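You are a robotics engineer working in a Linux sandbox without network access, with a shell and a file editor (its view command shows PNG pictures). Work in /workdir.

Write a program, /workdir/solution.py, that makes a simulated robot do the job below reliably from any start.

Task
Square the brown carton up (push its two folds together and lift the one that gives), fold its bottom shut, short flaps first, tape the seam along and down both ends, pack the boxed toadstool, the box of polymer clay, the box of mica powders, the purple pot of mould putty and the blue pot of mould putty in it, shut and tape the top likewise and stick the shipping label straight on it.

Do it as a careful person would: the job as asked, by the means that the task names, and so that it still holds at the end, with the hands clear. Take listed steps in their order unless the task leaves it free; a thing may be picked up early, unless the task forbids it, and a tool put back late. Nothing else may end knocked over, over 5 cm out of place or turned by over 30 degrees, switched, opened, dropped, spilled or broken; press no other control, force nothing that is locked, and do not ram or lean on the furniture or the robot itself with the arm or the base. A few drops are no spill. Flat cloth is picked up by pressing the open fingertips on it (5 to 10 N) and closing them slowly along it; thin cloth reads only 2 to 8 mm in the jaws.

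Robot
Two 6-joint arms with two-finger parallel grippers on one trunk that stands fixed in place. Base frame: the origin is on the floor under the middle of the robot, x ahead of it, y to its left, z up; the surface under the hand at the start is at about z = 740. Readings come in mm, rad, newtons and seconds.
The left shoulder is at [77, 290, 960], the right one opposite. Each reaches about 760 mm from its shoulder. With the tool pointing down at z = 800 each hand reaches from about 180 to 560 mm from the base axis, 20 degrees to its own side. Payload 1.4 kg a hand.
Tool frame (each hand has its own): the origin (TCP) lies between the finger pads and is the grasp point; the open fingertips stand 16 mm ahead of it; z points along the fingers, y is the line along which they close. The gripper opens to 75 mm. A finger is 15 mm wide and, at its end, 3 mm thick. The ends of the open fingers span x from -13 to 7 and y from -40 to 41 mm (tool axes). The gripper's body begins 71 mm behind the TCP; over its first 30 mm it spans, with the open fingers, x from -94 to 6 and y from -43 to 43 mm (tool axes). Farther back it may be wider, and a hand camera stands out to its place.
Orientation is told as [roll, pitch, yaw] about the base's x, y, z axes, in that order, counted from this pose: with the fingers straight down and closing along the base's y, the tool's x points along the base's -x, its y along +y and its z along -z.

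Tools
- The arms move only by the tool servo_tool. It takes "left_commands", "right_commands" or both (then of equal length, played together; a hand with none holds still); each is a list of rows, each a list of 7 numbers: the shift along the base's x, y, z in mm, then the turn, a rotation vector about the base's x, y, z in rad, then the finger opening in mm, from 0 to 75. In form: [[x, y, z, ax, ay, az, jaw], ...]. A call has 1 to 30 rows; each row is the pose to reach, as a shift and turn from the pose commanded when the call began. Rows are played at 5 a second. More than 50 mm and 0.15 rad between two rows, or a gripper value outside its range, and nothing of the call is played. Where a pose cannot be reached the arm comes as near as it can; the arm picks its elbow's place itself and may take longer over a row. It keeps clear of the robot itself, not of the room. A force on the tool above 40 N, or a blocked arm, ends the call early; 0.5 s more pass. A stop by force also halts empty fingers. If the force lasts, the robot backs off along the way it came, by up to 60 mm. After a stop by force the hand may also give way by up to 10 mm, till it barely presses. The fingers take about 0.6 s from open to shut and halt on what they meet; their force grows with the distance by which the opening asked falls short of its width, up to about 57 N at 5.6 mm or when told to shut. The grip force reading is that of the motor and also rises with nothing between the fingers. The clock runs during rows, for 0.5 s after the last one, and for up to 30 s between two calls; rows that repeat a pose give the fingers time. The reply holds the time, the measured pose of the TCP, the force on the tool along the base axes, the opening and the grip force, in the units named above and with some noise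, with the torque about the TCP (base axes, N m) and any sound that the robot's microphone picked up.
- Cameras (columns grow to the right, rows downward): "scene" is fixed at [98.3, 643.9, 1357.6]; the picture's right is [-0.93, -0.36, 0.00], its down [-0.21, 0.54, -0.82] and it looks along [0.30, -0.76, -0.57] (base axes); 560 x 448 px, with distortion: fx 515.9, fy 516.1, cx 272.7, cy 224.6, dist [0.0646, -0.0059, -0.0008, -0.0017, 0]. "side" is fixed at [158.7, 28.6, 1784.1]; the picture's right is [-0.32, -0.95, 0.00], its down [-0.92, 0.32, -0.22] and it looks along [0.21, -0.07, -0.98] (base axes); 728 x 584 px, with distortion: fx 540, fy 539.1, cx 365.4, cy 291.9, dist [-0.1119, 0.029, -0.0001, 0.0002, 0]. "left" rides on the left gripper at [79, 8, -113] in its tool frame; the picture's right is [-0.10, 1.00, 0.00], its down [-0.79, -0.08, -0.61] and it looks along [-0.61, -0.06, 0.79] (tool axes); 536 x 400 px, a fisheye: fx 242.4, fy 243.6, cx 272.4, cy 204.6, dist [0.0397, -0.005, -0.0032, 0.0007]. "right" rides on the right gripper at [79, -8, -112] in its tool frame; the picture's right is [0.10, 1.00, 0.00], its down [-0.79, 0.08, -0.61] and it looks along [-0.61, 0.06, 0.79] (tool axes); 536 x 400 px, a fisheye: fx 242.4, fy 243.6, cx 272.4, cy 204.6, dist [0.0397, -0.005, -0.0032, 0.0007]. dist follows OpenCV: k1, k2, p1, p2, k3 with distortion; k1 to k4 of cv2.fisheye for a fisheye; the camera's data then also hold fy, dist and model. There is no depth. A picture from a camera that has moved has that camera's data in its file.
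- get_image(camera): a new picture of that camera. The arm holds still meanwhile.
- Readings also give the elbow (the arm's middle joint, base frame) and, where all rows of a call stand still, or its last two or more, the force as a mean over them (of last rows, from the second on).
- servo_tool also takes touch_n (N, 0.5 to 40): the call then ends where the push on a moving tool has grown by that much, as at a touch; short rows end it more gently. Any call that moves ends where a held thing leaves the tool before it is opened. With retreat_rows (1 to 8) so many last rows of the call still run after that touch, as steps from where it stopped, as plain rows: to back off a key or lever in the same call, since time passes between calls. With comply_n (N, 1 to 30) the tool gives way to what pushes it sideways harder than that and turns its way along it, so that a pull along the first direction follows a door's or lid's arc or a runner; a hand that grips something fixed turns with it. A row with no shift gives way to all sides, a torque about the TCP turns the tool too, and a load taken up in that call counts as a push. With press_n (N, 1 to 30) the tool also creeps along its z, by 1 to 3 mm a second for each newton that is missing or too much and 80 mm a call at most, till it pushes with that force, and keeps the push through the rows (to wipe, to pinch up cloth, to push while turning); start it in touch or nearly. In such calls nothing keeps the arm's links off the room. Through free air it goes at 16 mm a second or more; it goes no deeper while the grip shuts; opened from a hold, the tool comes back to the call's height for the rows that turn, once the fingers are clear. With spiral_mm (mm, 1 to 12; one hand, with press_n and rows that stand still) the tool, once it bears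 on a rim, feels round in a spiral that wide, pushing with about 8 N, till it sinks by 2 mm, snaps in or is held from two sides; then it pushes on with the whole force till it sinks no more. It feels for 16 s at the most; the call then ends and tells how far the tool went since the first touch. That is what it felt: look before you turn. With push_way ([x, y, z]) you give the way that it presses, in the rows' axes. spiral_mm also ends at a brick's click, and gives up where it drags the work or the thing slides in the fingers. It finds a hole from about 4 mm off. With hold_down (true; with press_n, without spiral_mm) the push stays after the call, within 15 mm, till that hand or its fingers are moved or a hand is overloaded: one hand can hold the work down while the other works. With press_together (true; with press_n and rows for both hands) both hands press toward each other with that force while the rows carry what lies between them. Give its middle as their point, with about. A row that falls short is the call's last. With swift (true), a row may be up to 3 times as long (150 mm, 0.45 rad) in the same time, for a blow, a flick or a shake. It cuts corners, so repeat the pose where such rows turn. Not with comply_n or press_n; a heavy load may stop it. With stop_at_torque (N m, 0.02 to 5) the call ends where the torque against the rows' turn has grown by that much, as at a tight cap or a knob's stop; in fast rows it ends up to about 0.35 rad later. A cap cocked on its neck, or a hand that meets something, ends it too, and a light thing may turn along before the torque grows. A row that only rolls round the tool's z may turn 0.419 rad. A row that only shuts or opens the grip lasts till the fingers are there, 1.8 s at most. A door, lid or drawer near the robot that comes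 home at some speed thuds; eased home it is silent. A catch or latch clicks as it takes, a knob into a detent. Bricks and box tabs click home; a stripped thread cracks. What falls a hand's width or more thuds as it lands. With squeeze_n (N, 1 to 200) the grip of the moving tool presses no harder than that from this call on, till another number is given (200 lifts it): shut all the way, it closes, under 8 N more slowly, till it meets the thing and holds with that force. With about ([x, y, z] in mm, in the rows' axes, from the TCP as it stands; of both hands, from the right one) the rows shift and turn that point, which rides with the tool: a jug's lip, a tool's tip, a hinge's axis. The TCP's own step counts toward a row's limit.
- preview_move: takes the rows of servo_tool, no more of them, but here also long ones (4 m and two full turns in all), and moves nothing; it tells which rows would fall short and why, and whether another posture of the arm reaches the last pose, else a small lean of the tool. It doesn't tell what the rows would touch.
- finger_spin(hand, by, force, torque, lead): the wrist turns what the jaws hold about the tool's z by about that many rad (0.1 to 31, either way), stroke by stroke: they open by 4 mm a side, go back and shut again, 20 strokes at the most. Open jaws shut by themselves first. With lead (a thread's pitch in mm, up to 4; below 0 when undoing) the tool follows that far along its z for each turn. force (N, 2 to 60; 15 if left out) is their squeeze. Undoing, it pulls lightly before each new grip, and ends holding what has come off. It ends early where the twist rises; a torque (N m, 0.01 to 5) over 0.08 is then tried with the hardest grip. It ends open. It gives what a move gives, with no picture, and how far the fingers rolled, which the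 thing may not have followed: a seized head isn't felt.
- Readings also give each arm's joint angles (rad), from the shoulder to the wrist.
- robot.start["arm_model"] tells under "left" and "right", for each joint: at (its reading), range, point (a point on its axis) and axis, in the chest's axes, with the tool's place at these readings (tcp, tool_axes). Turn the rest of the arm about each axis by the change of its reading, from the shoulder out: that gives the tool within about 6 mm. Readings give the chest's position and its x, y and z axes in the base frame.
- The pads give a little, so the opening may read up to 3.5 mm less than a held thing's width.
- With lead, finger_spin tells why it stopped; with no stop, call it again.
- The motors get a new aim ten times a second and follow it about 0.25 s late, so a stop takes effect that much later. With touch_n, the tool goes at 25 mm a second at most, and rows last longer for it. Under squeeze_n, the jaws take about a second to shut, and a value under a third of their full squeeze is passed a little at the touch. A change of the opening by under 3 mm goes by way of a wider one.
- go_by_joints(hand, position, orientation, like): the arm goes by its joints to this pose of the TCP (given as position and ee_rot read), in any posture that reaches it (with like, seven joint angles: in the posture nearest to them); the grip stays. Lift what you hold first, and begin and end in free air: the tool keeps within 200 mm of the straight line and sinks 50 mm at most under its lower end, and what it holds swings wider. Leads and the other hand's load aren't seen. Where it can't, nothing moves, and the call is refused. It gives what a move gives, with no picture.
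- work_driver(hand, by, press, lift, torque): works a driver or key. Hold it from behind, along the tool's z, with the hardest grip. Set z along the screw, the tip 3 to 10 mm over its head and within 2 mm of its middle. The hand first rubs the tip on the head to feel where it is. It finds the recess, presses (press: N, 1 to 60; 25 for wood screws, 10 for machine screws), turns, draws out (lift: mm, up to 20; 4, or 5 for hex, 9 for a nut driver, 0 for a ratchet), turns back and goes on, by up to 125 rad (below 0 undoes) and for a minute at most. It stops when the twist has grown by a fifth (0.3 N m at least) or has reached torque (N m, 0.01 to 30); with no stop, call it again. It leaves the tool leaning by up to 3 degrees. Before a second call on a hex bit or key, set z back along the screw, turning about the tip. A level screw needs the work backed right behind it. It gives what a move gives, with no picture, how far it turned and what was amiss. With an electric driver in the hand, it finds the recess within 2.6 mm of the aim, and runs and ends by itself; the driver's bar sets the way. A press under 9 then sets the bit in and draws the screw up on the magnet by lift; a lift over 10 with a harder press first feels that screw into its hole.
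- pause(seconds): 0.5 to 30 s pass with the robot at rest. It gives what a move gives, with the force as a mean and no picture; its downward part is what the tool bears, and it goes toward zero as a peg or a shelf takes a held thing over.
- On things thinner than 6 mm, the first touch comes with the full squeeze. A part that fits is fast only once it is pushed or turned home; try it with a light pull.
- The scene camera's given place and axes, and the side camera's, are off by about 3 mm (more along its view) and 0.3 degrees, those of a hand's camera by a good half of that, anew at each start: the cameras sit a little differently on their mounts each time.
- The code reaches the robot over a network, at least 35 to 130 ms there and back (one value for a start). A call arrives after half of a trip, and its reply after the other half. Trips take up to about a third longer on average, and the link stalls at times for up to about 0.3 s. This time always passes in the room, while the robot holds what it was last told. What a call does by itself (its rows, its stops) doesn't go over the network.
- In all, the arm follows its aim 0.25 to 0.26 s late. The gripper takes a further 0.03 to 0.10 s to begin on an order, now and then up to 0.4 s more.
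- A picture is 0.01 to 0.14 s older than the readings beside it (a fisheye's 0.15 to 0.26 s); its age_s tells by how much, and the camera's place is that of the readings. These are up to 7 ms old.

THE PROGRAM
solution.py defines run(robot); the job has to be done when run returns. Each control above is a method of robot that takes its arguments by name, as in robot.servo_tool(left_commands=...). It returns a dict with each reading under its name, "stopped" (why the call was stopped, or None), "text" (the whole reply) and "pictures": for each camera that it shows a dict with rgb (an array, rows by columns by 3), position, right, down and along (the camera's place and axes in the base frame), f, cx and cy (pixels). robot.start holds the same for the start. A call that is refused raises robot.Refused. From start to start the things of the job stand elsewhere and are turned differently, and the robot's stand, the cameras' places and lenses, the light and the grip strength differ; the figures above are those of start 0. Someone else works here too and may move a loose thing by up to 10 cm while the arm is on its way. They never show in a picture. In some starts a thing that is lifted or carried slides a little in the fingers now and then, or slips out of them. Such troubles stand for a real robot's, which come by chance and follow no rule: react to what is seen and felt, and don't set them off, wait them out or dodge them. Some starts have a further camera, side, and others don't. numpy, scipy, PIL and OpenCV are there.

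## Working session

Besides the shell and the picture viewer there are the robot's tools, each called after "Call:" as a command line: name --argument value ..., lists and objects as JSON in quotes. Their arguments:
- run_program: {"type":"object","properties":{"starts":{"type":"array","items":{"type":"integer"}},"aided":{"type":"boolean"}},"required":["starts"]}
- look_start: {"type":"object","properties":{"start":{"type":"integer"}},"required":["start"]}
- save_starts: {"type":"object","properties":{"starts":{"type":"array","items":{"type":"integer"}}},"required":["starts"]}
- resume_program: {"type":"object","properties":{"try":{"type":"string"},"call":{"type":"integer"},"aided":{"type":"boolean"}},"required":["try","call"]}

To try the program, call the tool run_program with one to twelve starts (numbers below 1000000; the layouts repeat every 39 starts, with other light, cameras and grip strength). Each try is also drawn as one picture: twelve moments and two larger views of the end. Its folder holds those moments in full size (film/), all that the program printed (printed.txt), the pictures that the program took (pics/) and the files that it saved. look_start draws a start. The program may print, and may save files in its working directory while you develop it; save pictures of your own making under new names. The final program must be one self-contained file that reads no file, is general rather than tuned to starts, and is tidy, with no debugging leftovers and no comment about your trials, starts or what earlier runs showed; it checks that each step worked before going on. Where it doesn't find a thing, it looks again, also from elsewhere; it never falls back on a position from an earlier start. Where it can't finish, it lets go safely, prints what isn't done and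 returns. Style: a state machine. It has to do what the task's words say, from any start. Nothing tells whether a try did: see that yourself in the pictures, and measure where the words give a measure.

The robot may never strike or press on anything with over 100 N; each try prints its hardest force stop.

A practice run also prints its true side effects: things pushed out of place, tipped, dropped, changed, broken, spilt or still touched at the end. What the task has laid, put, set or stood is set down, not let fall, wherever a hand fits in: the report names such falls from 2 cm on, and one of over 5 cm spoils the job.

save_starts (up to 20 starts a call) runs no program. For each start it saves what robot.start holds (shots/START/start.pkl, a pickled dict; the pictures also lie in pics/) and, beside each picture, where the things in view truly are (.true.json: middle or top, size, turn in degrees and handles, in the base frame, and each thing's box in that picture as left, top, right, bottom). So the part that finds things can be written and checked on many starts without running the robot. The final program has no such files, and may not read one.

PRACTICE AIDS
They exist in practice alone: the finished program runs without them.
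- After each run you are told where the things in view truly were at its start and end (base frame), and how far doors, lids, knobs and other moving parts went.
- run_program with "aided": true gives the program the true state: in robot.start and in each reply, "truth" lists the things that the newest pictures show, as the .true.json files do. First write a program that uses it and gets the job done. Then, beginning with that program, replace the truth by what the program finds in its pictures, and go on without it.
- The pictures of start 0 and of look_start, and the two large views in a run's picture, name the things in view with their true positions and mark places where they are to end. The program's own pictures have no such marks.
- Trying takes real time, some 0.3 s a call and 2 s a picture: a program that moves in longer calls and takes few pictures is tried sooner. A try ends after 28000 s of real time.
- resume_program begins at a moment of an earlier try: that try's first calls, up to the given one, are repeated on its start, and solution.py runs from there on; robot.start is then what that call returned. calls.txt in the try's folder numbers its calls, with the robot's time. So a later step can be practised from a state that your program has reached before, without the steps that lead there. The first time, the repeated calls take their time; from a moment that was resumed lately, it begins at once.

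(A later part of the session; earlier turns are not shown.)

View /tmp/m.png

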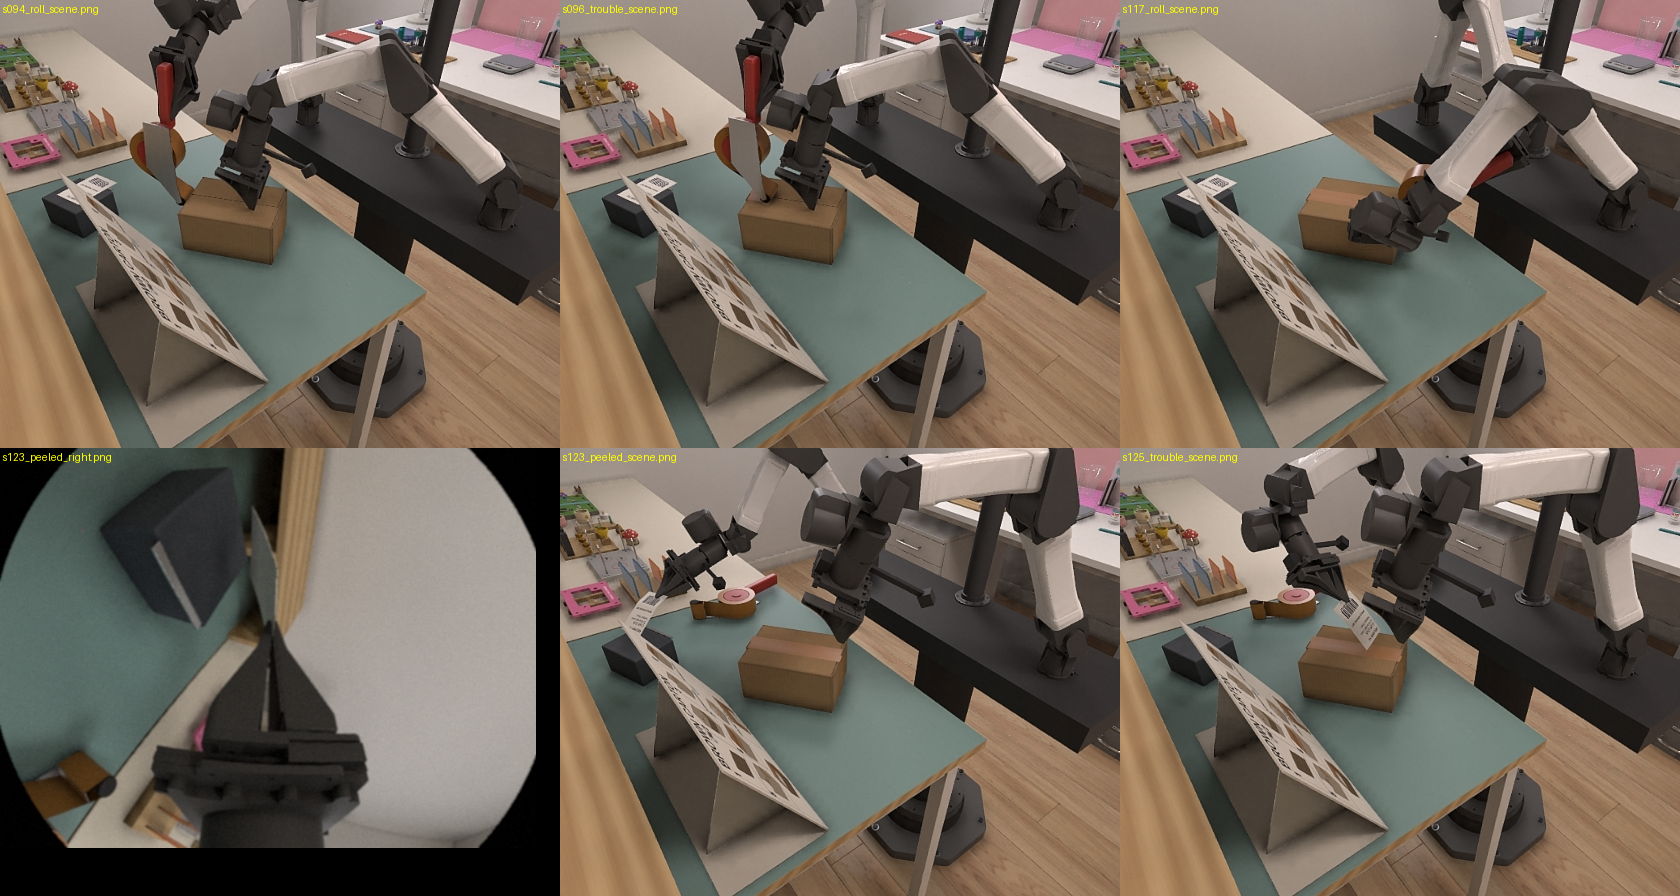

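```bash
cd /workdir && ls && wc -l src/*.py && cat mk.sh && cat src/10_geometry.py src/20_arm.py
```

```text
all.sh
dev
lib0.py
mk.sh
old
pics
runs
shots
sm.sh
solution.py
src
start0
syn
   235 src/10_geometry.py
   280 src/20_arm.py
   275 src/30_things.py
   331 src/40_eyes.py
   866 src/50_job.py
  1987 total
#!/bin/bash
# mk.sh [checkpoint.pkl]; env X=extra file, FIRST, LAST, N, CAMS, HYB=1, D=checkpoint for the dry run only
cd /workdir; cat src/*.py dev/debug.py $X > solution.py
echo "FIRST='$FIRST'; LAST='$LAST'; MAXREC=${R:-3}" >> solution.py
if [ -n "$CAMS" ]; then echo "CAMS='$CAMS'.split()" >> solution.py; fi
if [ -n "$1" ]; then echo "STATE='$(base64 -w0 $1)'" >> solution.py; fi
if [ -n "$1$D" ]; then python3 dev/dry.py ${D:-$1} 2>&1 | tail -${N:-3}; else python3 -c "import solution" && echo built; fi
import math
from collections import Counter, namedtuple
from contextlib import suppress
from copy import copy
from dataclasses import dataclass, field, replace
from functools import cached_property

import cv2
import numpy as np
from scipy.spatial.transform import Rotation, Slerp

X, Y, Z = LEVEL = np.eye(3)
DOWN = np.diag([-1.0, 1.0, -1.0])
NO_PUSH = np.zeros(3)
RANDOM = np.random.default_rng(0)


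class Trouble(Exception):
    """A step did not work out."""


# ---------------------------------------------------------------- geometry

def vec(*values):
    return np.array(values, float)


def norm(v):
    return np.linalg.norm(v, axis=-1)


def unit(v):
    v = np.asarray(v, float)
    return v / norm(v)[..., None]


def sin(degrees):
    return np.sin(np.radians(degrees))


def cos(degrees):
    return np.cos(np.radians(degrees))


def bearing(v):
    return math.degrees(math.atan2(v[1], v[0]))


def rot(v):
    """Rotation matrix of a rotation vector."""
    return cv2.Rodrigues(np.asarray(v, float))[0]


def rotvec(R):
    return Rotation.from_matrix(R).as_rotvec()


def turn(axis, degrees):
    return rot(unit(axis) * math.radians(degrees))


def about(axis, angle):
    """Rotations by angles in rad about the axis numbered 0, 1 or 2."""
    i, j = (axis + 1) % 3, (axis + 2) % 3
    R = np.zeros(np.shape(angle) + (3, 3))
    R[..., axis, axis] = 1
    R[..., i, i] = R[..., j, j] = np.cos(angle)
    R[..., j, i] = np.sin(angle)
    R[..., i, j] = -R[..., j, i]
    return R


def tool_axes(z, y=None, x=None):
    """Tool orientation with the fingers along z, and y (or x) as near as can be to the one given."""
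    z = unit(z)
    y = np.cross(z, x) if y is None else y
    y = unit(y - z * np.dot(y, z))
    return np.column_stack([np.cross(y, z), y, z])


def closing_along(line, step=6):
    """All tool orientations whose fingers close along a line."""
    first = tool_axes(np.cross(line, vec(0.3, 0.5, 0.8)), y=line)
    return np.array([turn(line, a) @ first @ turn(Z, b) for a in range(0, 360, step) for b in (0, 180)])


NUDGES = np.array([turn(turn(Z, a) @ X, b) for b in range(0, 60, 3) for a in range(0, 360, 20)])
ANY_WAY = Rotation.random(8000, random_state=1).as_matrix()


class Chain:
    """Kinematics of one arm: a turning base, three pitch joints, a wrist yaw and a roll. Takes arrays of poses."""
    JOINTS = [0, 1, 3, 4, 5, 6]
    SHOULDER, UPPER, FORE, LINK = 20.0, 264.0, vec(245, 0, 60), 74.0
    WRIST = vec(-44, 0, -166.3)
    AHEAD = np.array([[0.0, 0, 1], [0, 1, 0], [-1, 0, 0]])

    def __init__(self, start, side):
        model = start["arm_model"][side]
        self.sign = 1 if side == "left" else -1
        self.base = vec(*model["point"][0][:2], model["point"][1][2]) + start["chest position"]
        low, high = np.array(model["range"])[self.JOINTS].T
        self.low = low + vec(0.1, -0.6 - low[1], 0.36, 0.07, 0.1, 0.12)
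        self.high = high - vec(0.1, 0.1, 0.1, 0.07, 0.1, 0.12)
        self.tilt = LEVEL

    def moved(self, error):
        """The same arm on a base that is shifted (three values) and tilted (two)."""
        chain = copy(self)
        chain.base, chain.tilt = self.base + error[:3], rot((*error[3:], 0))
        return chain

    def forward(self, q):
        """The TCP, the tool's axes, and a point and the axis of each joint."""
        s = self.sign
        q = np.moveaxis(q, -1, 0)
        plane = self.tilt @ about(2, -s * q[0])
        link = plane @ about(1, q[1] + q[2] + q[3] - math.pi / 2)
        hand = link @ about(2, s * (q[4] - math.pi / 2))
        R = hand @ about(0, -s * q[5]) @ self.AHEAD
        shoulder = self.base + self.SHOULDER * plane[..., 0]
        elbow = shoulder + self.UPPER * (plane @ about(1, q[1]))[..., 2]
        pitch = elbow + plane @ about(1, q[1] + q[2] - math.pi / 2) @ self.FORE
        wrist = pitch + self.LINK * link[..., 0]
        points = np.broadcast_arrays(self.base, shoulder, elbow, pitch, wrist, wrist)
        axes = np.broadcast_arrays(-s * Z, *[plane[..., 1]] * 3, s * link[..., 2], -s * hand[..., 0])
        return wrist - R @ self.WRIST, R, np.stack(points, -2), np.stack(axes, -2)

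    def inverse(self, p, R):
        """Joint angles for a pose of the TCP, whatever their limits; the elbow's goes below zero out of reach."""
        s = self.sign
        x, y, z = np.moveaxis((p + R @ self.WRIST - self.base) @ self.tilt, -1, 0)
        heading = np.arctan2(y, x)
        M = about(2, -heading) @ self.tilt.T @ R @ self.AHEAD.T
        pitch = np.arctan2(-M[..., 2, 0], M[..., 0, 0])
        out = np.hypot(x, y) - self.SHOULDER - self.LINK * np.cos(pitch)
        up = z + self.LINK * np.sin(pitch)
        fore, crank = norm(self.FORE), math.atan2(self.FORE[2], self.FORE[0])
        c = (out * out + up * up - self.UPPER ** 2 - fore ** 2) / (2 * self.UPPER * fore)
        bend = np.arccos(np.clip(c, -1, 1)) - 2 * np.maximum(c - 1, 0)
        lift = np.arctan2(out, up) - np.arctan2(fore * np.sin(bend), self.UPPER + fore * np.cos(bend))
        return np.stack([-s * heading, lift, bend + crank, pitch - lift - bend - crank + math.pi / 2,
                         math.pi / 2 + s * np.arcsin(np.clip(M[..., 1, 0], -1, 1)),
                         -s * np.arctan2(-M[..., 1, 2], M[..., 1, 1])], -1)

    def slack(self, q):
        """The least distance (rad) of any joint from its limits."""
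        return np.minimum(q - self.low, self.high - q).min(-1)


class Block:
    """An oriented box of some colour."""
    SIGNS = np.array([(i, j, k) for i in (-1, 1) for j in (-1, 1) for k in (-1, 1)])

    def __init__(self, colour, centre, size, axes=LEVEL):
        self.colour, self.centre, self.half, self.axes = colour, np.array(centre, float), np.array(size, float) / 2, axes

    def beyond(self, local):
        return np.abs(local) - self.half

    def distance(self, points):
        """How far points lie outside it; below zero inside."""
        d = self.beyond((points - self.centre) @ self.axes)
        inside = np.minimum(np.maximum(np.maximum(d[..., 0], d[..., 1]), d[..., 2]), 0)
        np.maximum(d, 0, out=d)
        return np.sqrt(np.einsum("...i,...i", d, d)) + inside

    def corners(self):
        return self.centre + (self.SIGNS * self.half) @ self.axes.T

    def spans(self, origin, rays):
        """For each ray and each of the three limits the middle and half the length of the stretch within it."""
        return -origin / rays, self.half / np.abs(rays)

    def entry(self, origin, rays):
        """How far rays from one origin go till they meet it."""
        middle, half = self.spans((origin - self.centre) @ self.axes, rays @ self.axes + 1e-9)
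        first, last = (middle - half).max(-1), (middle + half).min(-1)
        return np.where((first < last) & (first > 0), first, np.inf)

    def outline(self):
        points, tangents = [], []
        for axis, half in zip(np.eye(3), self.half):
            count = int(math.sqrt(half) * 1.3) * (half > 5)
            for corner in self.SIGNS[self.SIGNS @ axis < 0] * self.half:
                points.append(corner + np.outer((2 * np.arange(count) + 1) / max(count, 1) * half, axis))
                tangents.append(np.tile(axis, (count, 1)))
        return np.concatenate(points), np.concatenate(tangents)

    def edges(self):
        """Points on its edges, and the edges' directions there."""
        points, tangents = self.outline()
        return self.centre + points @ self.axes.T, tangents @ self.axes.T


class Drum(Block):
    """A cylinder about its third axis."""

    def beyond(self, local):
        out = norm(local[..., :2]) - self.half[0]
        return np.stack([out, np.minimum(out, 0), np.abs(local[..., 2]) - self.half[2]], -1)

    def spans(self, origin, rays):
        middle, half = super().spans(origin, rays)
        square = (rays[:, :2] ** 2).sum(-1, keepdims=True)
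        middle[:, :2] = -(rays[:, :2] @ origin[:2, None]) / square
        half[:, :2] = np.sqrt(np.maximum(middle[:, :1] ** 2 - (origin[:2] @ origin[:2] - self.half[0] ** 2) / square, 0))
        return middle, half

    def outline(self):
        axes = about(2, np.radians(np.arange(0, 720, 12)))
        return axes[:, :, 0] * self.half[0] + np.outer(np.repeat((-1, 1), 30), self.half[2] * Z), axes[:, :, 1]


def all_of(sets):
    """Joins tuples of arrays part by part."""
    return [np.concatenate(part) for part in zip(*sets)]


def gaps(centres, radii, blocks):
    """For each ball the gap to the nearest block."""
    flat = centres.reshape(-1, 3)
    least = np.full(len(flat), 500.0)
    for block in blocks:
        np.minimum(least, block.distance(flat), out=least)
    return least.reshape(centres.shape[:-1]) - radii


def gaps_between(centres, radii, others, other_radii):
    """For each ball the gap to the nearest of some other balls."""
    square = ((centres ** 2).sum(-1)[..., None] + (others ** 2).sum(-1)[..., None, :]
              - 2 * centres @ np.swapaxes(others, -1, -2))
    return (np.sqrt(np.maximum(square, 0)) - other_radii).min(-1) - radii


# ---------------------------------------------------------------- the arms

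TIP, PAD = vec(-3, 0, 16), vec(-3, 0, 4)
# The hand as balls (x, y, z, radius) in the tool frame; a finger's y counts from its inner face.
FINGER = np.array([(-8, 2, 14, 2), (2, 2, 14, 2), (0, 3, 0, 4), (-1, 5, -15, 5), (-4, 8, -32, 8), (-8, 12, -54, 12),
                   (-20, 3, 1, 4), (-33, 4, -13, 5), (-46, 6, -28, 7), (-62, 10, -44, 10), (-83, 12, -57, 12),
                   (-18, 6, -20, 7), (-25, 10, -40, 10), (-45, 12, -55, 12)], float)
PALM = np.array([(x, y, -76, 12) for x in (-83, -58, -32, -6) for y in (-30, 30)]
                + [(-83, 0, -76, 12), (-6, 0, -76, 12), (-88, 0, -97, 12), (-45, 0, -105, 29), (-45, 0, -140, 29),
                   (-44, 0, -170, 29), (84, 8, -119, 16)] + [(x, 3 + x / 14, -121, 7) for x in range(-6, 66, 11)], float)
# What a hand carries: the thing as it lay, the point and the tool's axes of the grip in the thing's frame, and in the
# tool frame its mass (kg), where that acts, and its shape as balls.
Load = namedtuple("Load", "thing point axes mass middle balls", defaults=(None, None, None, 0.0, TIP, np.zeros((0, 4))))


class Arm:
    """One soft arm: its calibration, its shape, and the pose that it was last sent to."""
    FRICTION = vec(4, 10, 9, 7, 8, 7) / 1000
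    STIFFNESS = vec(80, 80, 80, 10, 10, 10)
    FLEX = vec(0, 0.9, 0.9, 4.6, 4, 4) / 1000
    PLAY = vec(2.5, 0.6, 0.3, 0.3, 1.3, 1) / 1000

    def __init__(self, start, side):
        self.side = side
        self.chain = self.nominal = Chain(start, side)
        self.sign, self.base = self.chain.sign, self.chain.base
        self.aside = vec(310, 470 * self.sign, 1080), turn(Z, 35 * self.sign) @ turn(Y, -40) @ DOWN
        self.offset, self.way = np.zeros(6), np.zeros(6)
        self.load, self.point, self.idle = Load(), TIP, False
        self.read(start)
        self.jaw, self.sent = self.width, self.read_pose
        self.rest_where_it_is()

    def read(self, reply):
        s = self.side
        self.q = np.array(reply[s + "_joint angles"])[Chain.JOINTS]
        self.read_pose = (np.array(reply[s + "_position"]),
                          Rotation.from_euler("xyz", reply[s + "_ee_rot"]).as_matrix() @ DOWN)
        self.force = np.array(reply[s + "_contact_force"])
        self.width = reply[s + "_grip_width"]

    def rest_where_it_is(self):
        self.push = NO_PUSH
        self.aim = self.true_angles()
        self.p, self.R = self.pose()

    def calibrate(self, error):
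        """Takes over the offsets of the six joints and the errors of the base."""
        self.aim = self.aim + error[:6] - self.offset
        self.offset, self.chain = error[:6], self.nominal.moved(error[6:])
        self.p, self.R = self.pose(self.aim)

    def torques(self, q, push):
        """Joint torques (N m) from the arm's own weight, and from its load and from what it pushes on."""
        p, R, o, axes = self.chain.forward(q)
        middles = np.array([(o[1] + o[2]) / 2, (o[2] + o[3]) / 2, (o[3] + o[4]) / 2, o[5], p + R @ vec(-44, 0, -100),
                            p + R @ self.load.middle, p + R @ self.point])
        forces = np.vstack([np.outer([1.3, 1.0, 0.45, 0.4, 0.6, self.load.mass], -9.8 * Z), -push])
        each = (np.cross(middles[:, None] - o, forces[:, None]) * axes).sum(-1) / 1000
        return np.tril(each[:5], 1).sum(0), each[5:].sum(0)

    def true_angles(self):
        return self.q + self.offset + self.FLEX * sum(self.torques(self.q, self.push)) - self.PLAY * self.way

    def pose(self, q=None):
        """Where the steered point truly is, and the tool's axes."""
        p, R = self.chain.forward(self.true_angles() if q is None else q)[:2]
        return p + R @ self.point, R

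    def steer(self, point):
        """Make this point of the tool frame the one that waypoints refer to."""
        self.p, self.point = self.p + self.R @ (point - self.point), point

    def carry(self, thing, point, axes):
        """From now on a thing is in the hand; the steered point and the tool's axes are given in the thing's frame."""
        balls = np.column_stack([self.point + (thing.balls[:, :3] - point) @ axes, thing.balls[:, 3]])
        self.load = Load(thing, point, axes, thing.mass, self.point + (thing.balance - point) @ axes, balls)

    def angles(self, p, R):
        return self.chain.inverse(p - R @ self.point, R)

    def slack(self, q):
        return self.chain.slack(q - self.offset)

    def eased(self, p, R):
        """The tool's axes, tilted no more than it takes to reach a place."""
        return NUDGES[np.minimum(self.slack(self.angles(p, NUDGES @ R)), 0).argmax()] @ R

    def strain(self, q, push):
        """How far a push bends the arm; from 1 on, the robot takes it for blocked at the end of a call."""
        p, R = self.chain.forward(np.array([q, q - self.torques(q, push)[1] / self.STIFFNESS]))[:2]
        return max(norm(p[0] - p[1]) / 100, norm(rotvec(R[0] @ R[1].T)) / 0.3)

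    def command(self, q, push):
        """The pose to send so that the arm truly comes to these angles and pushes there with that force."""
        self.way = np.clip(self.way + (q - self.aim) / 0.004, -1, 1)
        self.aim = q
        own, outer = self.torques(q, push)
        q = q - self.offset - self.FLEX * (own + outer) + (self.FRICTION + self.PLAY) * self.way - outer / self.STIFFNESS
        return self.nominal.forward(np.clip(q, self.chain.low - 0.02, self.chain.high + 0.02))[:2]

    def hand_balls(self, jaw):
        finger = FINGER + vec(0, jaw / 2, 0, 0)
        return np.vstack([finger, finger * vec(1, -1, 1, 1), PALM * vec(1, self.sign, 1, 1), self.load.balls])

    def balls(self, q=None, jaw=None):
        """Centres and radii of balls that fill the hand, its load and the arm."""
        p, R, o, axes = self.chain.forward(self.aim if q is None else q)
        hand = self.hand_balls(self.width if jaw is None else jaw)
        shoulder, elbow, pitch, wrist = np.moveaxis(o[..., 1:5, :], -2, 0)
        side = self.sign * axes[..., 4, :]
        crank = elbow + 0.24 * np.cross(pitch - elbow, axes[..., 2, :])
        limb = ([(wrist + 62 * side, 39), ((wrist + pitch) / 2 + 35 * side, 38), (pitch, 42), (elbow, 48)]
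                + [(crank + t * (pitch - crank), 36) for t in (0, 0.2, 0.4, 0.6, 0.8)]
                + [(shoulder + t * (elbow - shoulder), 38) for t in (0.55, 0.78)])
        centres = np.concatenate([p[..., None, :] + hand[:, :3] @ np.swapaxes(R, -1, -2),
                                  np.stack([c for c, _ in limb], -2)], -2)
        return centres, np.r_[hand[:, 3], [r for _, r in limb]]

    def room_wanted(self):
        """The gap that each ball should keep: little at the fingertips, whose place is best known."""
        hand = self.hand_balls(0)
        return np.r_[np.clip(0.15 * norm(hand[:, :3] - self.point), 3, 16), np.full(11, 22)]

    def rate(self, points, axes, jaw, blocks, touched=(), others=None):
        """Rates strokes, given as points (T, 3) or (N, T, 3) and tool axes (N, T, 3, 3): 1 is roomy, 0 just possible.

        The balls at the steered point may meet the touched blocks. others are balls (T, M, 3) with their radii."""
        q = self.angles(points, axes)
        score = self.slack(q).min(-1) / 0.25
        able = np.flatnonzero(score > 0)
        score[score <= 0] -= 100
        if len(able):
            centres, radii = self.balls(q[able], jaw)
            wanted = self.room_wanted()
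            gap = gaps(centres, radii, blocks)
            far = wanted > 3
            gap[..., far] = np.minimum(gap[..., far], gaps(centres[..., far, :], radii[far], touched))
            if others is not None:
                gap = np.minimum(gap, gaps_between(centres, radii, *others) - 12)
            score[able] = np.minimum(score[able], (gap / wanted).min((-1, -2)))
        return np.minimum(score, 0.9 + 0.1 * score)

    def route(self, goal, jaw, blocks, others):
        """Joint angles to pass on the way to a goal so that the arm keeps clear; None if there are none."""
        start, steps = self.aim, np.linspace(0, 1, 9)[:, None]
        weights = vec(450, 450, 400, 260, 200, 120)

        def gap(q):
            centres, radii = self.balls(q, jaw)
            return np.minimum(gaps(centres, radii, blocks), gaps_between(centres, radii, *others) - 12)

        at_ends = gap(np.array([start, goal]))

        def cost(vias):
            nodes = np.concatenate([np.tile(start, (len(vias), 1, 1)), vias, np.tile(goal, (len(vias), 1, 1))], 1)
            legs = np.diff(nodes, axis=1)
            q = (nodes[:, :-1, None] + steps * legs[:, :, None]).reshape(len(vias), -1, 6)
            wanted = np.minimum(at_ends[0] + 0.1 * norm((q - start) * weights)[..., None] - 2,
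                                at_ends[1] + 0.1 * norm((q - goal) * weights)[..., None] - 2)
            lack = np.maximum(np.minimum(wanted, 28) - gap(q), 0).max(-1)
            return norm(legs * weights).sum(-1) + 60 * lack.max(-1) + 10 * lack.sum(-1), lack.max(-1)

        best = np.array([(2 * start + goal) / 3, (start + 2 * goal) / 3])
        (least,), (lack,) = cost(best[None])
        ends = [self.pose(q) for q in (start, goal)]
        for attempt, spread in enumerate((110, 80, 50, 30, 20, 150, 60, 30, 15)):
            if lack < 1 or (attempt == 5 and lack < 12):
                break
            vias = best + RANDOM.normal(size=(50, 2, 6)) * spread / weights * (RANDOM.random((50, 2, 1)) < 0.8)
            if attempt == 0:
                raised = [[self.angles(p + up * Z - back * R[:, 2], R) for p, R in ends]
                          for up in (0, 50, 100, 160, 230) for back in (0, 60, 130)]
                vias = np.concatenate([vias, raised])
            vias = np.clip(vias, self.chain.low + self.offset, self.chain.high + self.offset)
            costs, lacks = cost(vias)
            k = costs.argmin()
            if costs[k] < least:
                best, least, lack = vias[k], costs[k], lacks[k]
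        return [*best, goal] if lack < 24 else None


class Rig:
    """Both arms, moved together."""

    def __init__(self, robot):
        self.robot, self.heard = robot, ""
        self.left, self.right = self.arms = [Arm(robot.start, s) for s in ("left", "right")]

    def other(self, arm):
        return self.right if arm is self.left else self.left

    def take(self, reply):
        for arm in self.arms:
            arm.read(reply)
        self.heard += "".join(line for line in reply["text"].splitlines() if line.startswith("heard"))
        return reply

    def wait(self, seconds):
        self.take(self.robot.pause(seconds=seconds))

    def move(self, paths, speed=100, spin=0.5):
        """Straight moves. paths maps arms to waypoints (place, axes, jaw, push); what is None or left out stays."""
        rows = {arm: [] for arm in paths}
        last = {arm: (arm.p, arm.R, arm.jaw, arm.push) for arm in paths}
        for i in range(max(map(len, paths.values()))):
            goals, count = {}, 1
            for arm, path in paths.items():
                given = tuple(path[min(i, len(path) - 1)]) + (None,) * 4
                goal = goals[arm] = [old if new is None else new for old, new in zip(last[arm], given)]
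                goal[1] = arm.eased(*goal[:2])
                if i >= len(path) - 1:
                    goal[3] = goal[3] / max(1, arm.strain(arm.angles(*goal[:2]), goal[3]) / 0.85)
                count = max(count, math.ceil(5 * max(norm(goal[0] - last[arm][0]) / speed,
                                                     norm(rotvec(goal[1] @ last[arm][1].T)) / spin,
                                                     norm(goal[3] - last[arm][3]) / 6)))
            for arm, (p, R, jaw, push) in goals.items():
                p0, R0, jaw0, push0 = last[arm]
                for t in np.arange(1, count + 1) / count:
                    q = arm.angles(p0 + t * (p - p0), rot(t * rotvec(R @ R0.T)) @ R0)
                    if arm.slack(q) < -0.08:
                        raise Trouble(f"the {arm.side} hand cannot reach {p.round()}")
                    rows[arm].append((q, jaw0 + t * (jaw - jaw0), push0 + t * (push - push0)))
            last = goals
        self.play(rows)

    def follow(self, arm, route, jaw, speed):
        """Takes an arm through a list of joint angles."""
        rows, q0 = [], arm.aim
        for q in route:
            count = math.ceil(5 * max(norm(arm.pose(q)[0] - arm.pose(q0)[0]) / speed, norm(q - q0) * 250 / speed, 0.1))
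            rows += [(q0 + t * (q - q0), jaw if rows else arm.jaw, NO_PUSH) for t in np.arange(1, count + 1) / count]
            q0 = q
        self.play({arm: rows})

    def play(self, rows):
        """Plays rows (joint angles, jaw, push), cut into calls that the robot accepts."""
        arms = list(rows)
        queue = list(zip(*[[arm.command(q, push) + (arm.strain(q, push), jaw) for q, jaw, push in rows[arm]]
                           for arm in arms]))
        for arm in arms:
            q, arm.jaw, arm.push = rows[arm][-1]
            (arm.p, arm.R), arm.idle = arm.pose(q), False
        fine, before = [], [arm.sent for arm in arms]
        while queue:
            steps = [(row[0] - p, rotvec(row[1] @ R.T)) for row, (p, R) in zip(queue[0], before)]
            if any(norm(shift) > 48 or norm(twist) > 0.14 for shift, twist in steps):
                queue.insert(0, [(p + shift / 2, rot(twist / 2) @ R, *row[2:])
                                 for (shift, twist), (p, R), row in zip(steps, before, queue[0])])
            else:
                fine.append(queue.pop(0))
                before = [row[:2] for row in fine[-1]]
        while fine:
            count = next((i for i, pair in enumerate(fine) if i == 30
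                          or any(norm(rotvec(row[1] @ arm.sent[1].T)) > 1.2 for row, arm in zip(pair, arms))), len(fine))
            if count < len(fine):
                count = next((i for i in range(count, 0, -1) if all(row[2] < 0.8 for row in fine[i - 1])), count)
            batch, fine = fine[:count], fine[count:]
            reply = self.take(self.robot.servo_tool(**{
                arm.side + "_commands": [np.r_[p - arm.sent[0], rotvec(R @ arm.sent[1].T), np.clip(jaw, 0, 75)].tolist()
                                         for p, R, _, jaw in column] for arm, column in zip(arms, zip(*batch))}))
            for arm, row in zip(arms, batch[-1]):
                arm.sent = row[:2]
            note(self, reply, batch[-1])  # DEBUG
            if reply["stopped"] or "out of reach" in reply["text"]:
                for arm in arms:
                    self.halt(arm, reply)
                raise Trouble(reply["stopped"] or "a pose is out of reach")

    def halt(self, arm, reply):
        """After a call that ended early, makes the pose that an arm has got to the commanded one."""
        arm.sent = arm.read_pose
        if "commanded pose is now the measured" not in reply["text"]:
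            with suppress(self.robot.Refused):
                self.take(self.robot.go_by_joints(hand=arm.side, **{
                    name: list(reply[f"{arm.side}_{reading}"])
                    for name, reading in (("position", "position"), ("orientation", "ee_rot"), ("like", "joint angles"))}))
        arm.rest_where_it_is()
```

```bash
cd /workdir && cat src/30_things.py
```

```text
# ---------------------------------------------------------------- the things of the job

TABLE = 740.0
SIDES = LEFT, RIGHT, FAR, NEAR = "left", "right", "far", "near"
LYING, BOTTOM_UP, ON_ITS_BACK, UPRIGHT = 0, 90, 180, 270
DARK, TEAL, BROWN, ORANGE, YELLOW, RED, GREEN, BLUE, PURPLE, WHITE, UNSEEN = range(11)
TRUNK = [Block(DARK, (0, 0, 790), (334, 940, 200)), Drum(DARK, (-57, 0, 1200), (80, 80, 700)),
         Drum(DARK, (60, 300, 890), (140, 140, 200)), Drum(DARK, (60, -300, 890), (140, 140, 200))]
UNEXPLORED = [Block(DARK, (600, 0, TABLE), (1000, 2000, 200))]


@dataclass(eq=False)
class Thing:
    """Something of known shape. PARTS lists its solids: kind, colour, middle, size and orientation in its own frame."""
    x: float = 0.0
    y: float = 0.0
    heading: float = 0.0
    level: float = TABLE
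    pitch: float = 0.0
    roll: float = 0.0
    posture: np.ndarray = field(default_factory=LEVEL.copy)
    PARTS = ()
    name = ""

    @cached_property
    def axes(self):
        return turn(Z, self.heading) @ turn(Y, self.pitch) @ turn(X, self.roll) @ self.posture

    @property
    def origin(self):
        return vec(self.x, self.y, self.level)

    middle = origin

    def at(self, point):
        return self.origin + point @ self.axes.T

    def close_to(self, other):
        return norm(self.origin - other.origin) < 12 and cos(self.heading - other.heading) > cos(8)

    def solids(self, parts):
        axes = self.axes
        return [kind(colour, self.at(middle), size, axes @ own) for kind, colour, middle, size, own in parts]

    def looks(self):
        """The solids by which it is recognised."""
        return self.solids(self.PARTS)

    def blocks(self):
        """The solids that the arms keep clear of."""
        return self.looks()

    def bulk(self):
        """The solids by which it is searched for."""
        return self.looks()

    def postures(self):
        """The ways in which it may lie after a mishap, each with the turns to be tried."""
        return [(self, range(0, 360, 8))]


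class Table(Thing):
    """The table top, from its front left corner on."""
    PARTS = [(Block, TEAL, (330, -440, -0.5), (660, 880, 1), LEVEL)]

    def blocks(self):
        return self.solids([(Block, TEAL, (500, -900, -100), (1000, 1800, 200), LEVEL)])

    def margin(self, points):
        """How far points lie within its edges."""
        ahead, left, _ = np.moveaxis((points - self.origin) @ self.axes, -1, 0)
        return np.minimum(ahead, 440 - abs(left + 440))

    def bears(self, points):
        return self.margin(points) > 0


class Leaflet(Thing):
    """The instructions on their stand."""
    PARTS = [(Block, WHITE, (-29, 0, 132.5), (2, 420, 297), turn(Y, 27))]


class Printer(Thing):
    """The label printer, from the middle of the label on it; the label's free end points against the heading."""
    PARTS = [(Block, DARK, (30.6, 0, 36), (108, 118, 72), LEVEL), (Block, WHITE, (0, 0, 75), (115.5, 76.8, 0.5), LEVEL)]
    name = "label printer"

    def blocks(self):
        return self.solids([(Block, DARK, (26, 0, 37), (118, 120, 74), LEVEL)])


class Label(Thing):
    PARTS = [(Block, WHITE, (0, 0, 0), (115.5, 76.8, 0.5), LEVEL)]
    name, mass, balance = "label", 0.0, 0 * Z
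    balls = np.array([(x, y, -10, 25) for x in (0, 40) for y in (-20, 20)], float)


@dataclass(eq=False)
class Carton(Thing):
    """The opened carton, with the angle between its walls and how far the four flaps at its upper end are folded in.
    Its axes point toward its left end, toward its bottom, and across."""
    corner: float = 90.0
    left: float = 0.0
    right: float = 0.0
    far: float = 0.0
    near: float = 0.0
    name = "carton"

    @property
    def middle(self):
        below = 127 if self.roll < ON_ITS_BACK else 52.5
        return vec(self.x, self.y, TABLE + (75 * sin(self.corner) + 3.5) * abs(cos(self.roll)) + below * abs(sin(self.roll)))

    @property
    def up(self):
        """The direction toward the end that is worked on."""
        return self.axes[:, 1] * (1 if self.roll < ON_ITS_BACK else -1)

    @property
    def across(self):
        """The direction of the short walls."""
        return self.axes @ vec(-cos(self.corner), 0, sin(self.corner)) * (1 if self.roll < ON_ITS_BACK else -1)

    def frame(self):
        """The middle of the upper end, the direction toward the left end, and that toward the far side."""
        t = self.axes[:, 0]
        return self.middle + 50.5 * Z, t, np.cross(t, Z)

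    def side(self, k):
        """A wall's middle, its outward normal and its width."""
        t, bottom, _ = self.axes.T
        offset, along, width = (107 * t, self.across, 154) if k in (LEFT, RIGHT) else (77 * self.across, t, 214)
        offset = offset if k in (LEFT, FAR) else -offset
        out = np.cross(along, bottom)
        return self.middle + offset, out * np.sign(out @ offset), width

    def on_flap(self, k, angle, radius, gap=0.0):
        """A point on the middle line of an upper flap at that angle, and the flap's outward normal."""
        (middle, out, _), up = self.side(k), self.up
        normal = out * cos(angle) + up * sin(angle)
        hinge = middle + (47 if k in (LEFT, RIGHT) else 50.5) * up
        return hinge + radius * (up * cos(angle) - out * sin(angle)) + gap * normal, normal

    def walls(self):
        up, ends = self.up, (-127 if self.roll < ON_ITS_BACK else -50.5, 50.5)
        return [Block(BROWN, middle + np.mean(ends) * up, (4, np.ptp(ends), width),
                      np.column_stack([out, up, np.cross(out, up)])) for middle, out, width in map(self.side, SIDES)]

    def body(self):
        return self.walls() + [Block(BROWN, self.middle, (170, 101, 120), self.axes)]

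    def flap(self, k, angle=None):
        middle, normal = self.on_flap(k, getattr(self, k) if angle is None else angle, 38)
        _, out, width = self.side(k)
        along = np.cross(self.up, out)
        return Block(BROWN, middle, (4, width - 6, 76), np.column_stack([normal, along, np.cross(normal, along)]))

    def looks(self):
        return self.walls() + [self.flap(k) for k in SIDES]

    def blocks(self):
        return self.looks() + self.body()[4:]

    def bulk(self):
        low, high = -127 if self.roll < ON_ITS_BACK else -50.5, 50.5 + 76 * cos(max(self.far, self.near))
        return [Block(BROWN, self.middle + (low + high) / 2 * self.up + s * self.across,
                      (217, high - low, 53 * sin(self.corner)), self.axes) for s in (-52, 0, 52)]

    def postures(self):
        if self.roll == LYING:
            poses = [Flat(self.x, self.y, self.heading), *[replace(self, corner=a) for a in (25, 50, 78)]]
        elif self.roll == BOTTOM_UP:
            poses = [self, Carton(self.x, self.y, self.heading, corner=self.corner)]
        else:
            poses = [replace(self, roll=UPRIGHT), replace(self, roll=ON_ITS_BACK)]
        return [(pose, range(-90, 90, 6)) for pose in poses]

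    def with_flap(self, k, angle):
        return replace(self, **{k: angle})

    def flattened(self):
        x, y, _ = self.at((75 * cos(self.corner) - 75) * X)
        return Flat(x, y, self.heading)

    def shut(self):
        return replace(self, **dict.fromkeys(SIDES, 90))

    def sheared(self, corner, held):
        """What it becomes when the angle between its walls changes while one wall stays."""
        x, y, _ = self.middle + self.side(held)[0] - replace(self, corner=corner).side(held)[0]
        return replace(self, x=x, y=y, corner=corner)

    def on_the_way(self, goal, count):
        return [replace(self, **{name: getattr(self, name) * (1 - s) + getattr(goal, name) * s
                                 for name in ("x", "y", "heading", "roll")}) for s in np.linspace(0, 1, count)]


class Flat(Thing):
    """The carton as it lies flat."""
    PARTS = [(Block, BROWN, (along, 0, height), size, turn(Y, slope))
             for along, height, slope, width, length in ((75, 2.4, 0, 210, 252.4), (-75, 11.2, 0, 210, 252.4),
                                                         (105, 8.6, 2, 150, 245.2), (-105, 5.1, 2, 150, 245.2))
             for size in ((width, 101, 3.5), (width - 8, length, 3.5))]
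    name, corner = "carton", 0

    def blocks(self):
        return self.solids([(Block, BROWN, (0, 0, 6), (362, 253, 12), LEVEL)])

    def postures(self):
        return self.opened(0).postures()

    def flattened(self):
        return self

    def opened(self, corner):
        """What it becomes when its right fold is raised."""
        x, y, _ = self.at((75 - 75 * cos(corner)) * X)
        return Carton(x, y, self.heading, corner=corner)


class Gun(Thing):
    """The tape gun on its side. Its frame has the origin under the roll's middle, x along the handle toward the nose."""
    PARTS = [(Drum, ORANGE, (0, 0, 28.7), (108, 108, 48.5), LEVEL), (Drum, RED, (0, 0, 28.7), (75.7, 75.7, 51), LEVEL),
             (Block, RED, (-124, -27, 28), (128, 20.5, 29), LEVEL)]
    GRIP, ROLLER = vec(-92, -27, 26.7), vec(105, -60, 28)
    name, width, leeway, mass, balance = "tape gun", 22, 43, 0.45, vec(-19, -12, 29)
    balls = np.array([(105, -60, 29, 27), (65, -40, 29, 27), (0, 0, 29, 58), (-130, -27, 29, 20), (-178, -27, 29, 20)], float)

    def blocks(self):
        return self.solids(self.PARTS[::2] + [(Block, DARK, (75, -44, 29), (92, 26, 58), turn(Z, -28))])


@dataclass(eq=False)
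class Item(Thing):
    """A thing to be packed."""
    name: str = ""
    colour: int = RED
    size: tuple = ()
    leeway, mass, balance = 24, 0.1, 20 * Z

    @property
    def width(self):
        return self.size[1]

    @property
    def balls(self):
        return np.array([(0, 0, self.size[2] - 15, self.size[0] / 2)])

    @property
    def round(self):
        return self.size[0] == self.size[1]

    @property
    def top(self):
        return vec(self.x, self.y, self.level + self.size[2])

    def looks(self):
        middle = self.top - self.size[2] / 2 * Z
        if self.colour in (BLUE, PURPLE):
            return [Drum(self.colour, middle, sorted(self.size)[::-1], self.axes @ turn(X, 0 if self.round else 90))]
        return [Block(self.colour, middle, self.size, self.axes)]

    def postures(self):
        low, wide, long = sorted(self.size)
        poses = [replace(self, size=size) for size in dict.fromkeys(((long, wide, low), (long, low, wide), (wide, low, long)))]
        return [(pose, (0,) if pose.round else range(0, 180, 10)) for pose in poses]


GOODS = [Item(name="box of polymer clay", colour=GREEN, size=(62, 54, 34)),
         Item(name="boxed toadstool", colour=RED, size=(72, 52, 42)),
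         Item(name="box of mica powders", colour=YELLOW, size=(76, 36, 32)),
         Item(name="purple pot of mould putty", colour=PURPLE, size=(54, 54, 42)),
         Item(name="blue pot of mould putty", colour=BLUE, size=(54, 54, 42))]
```

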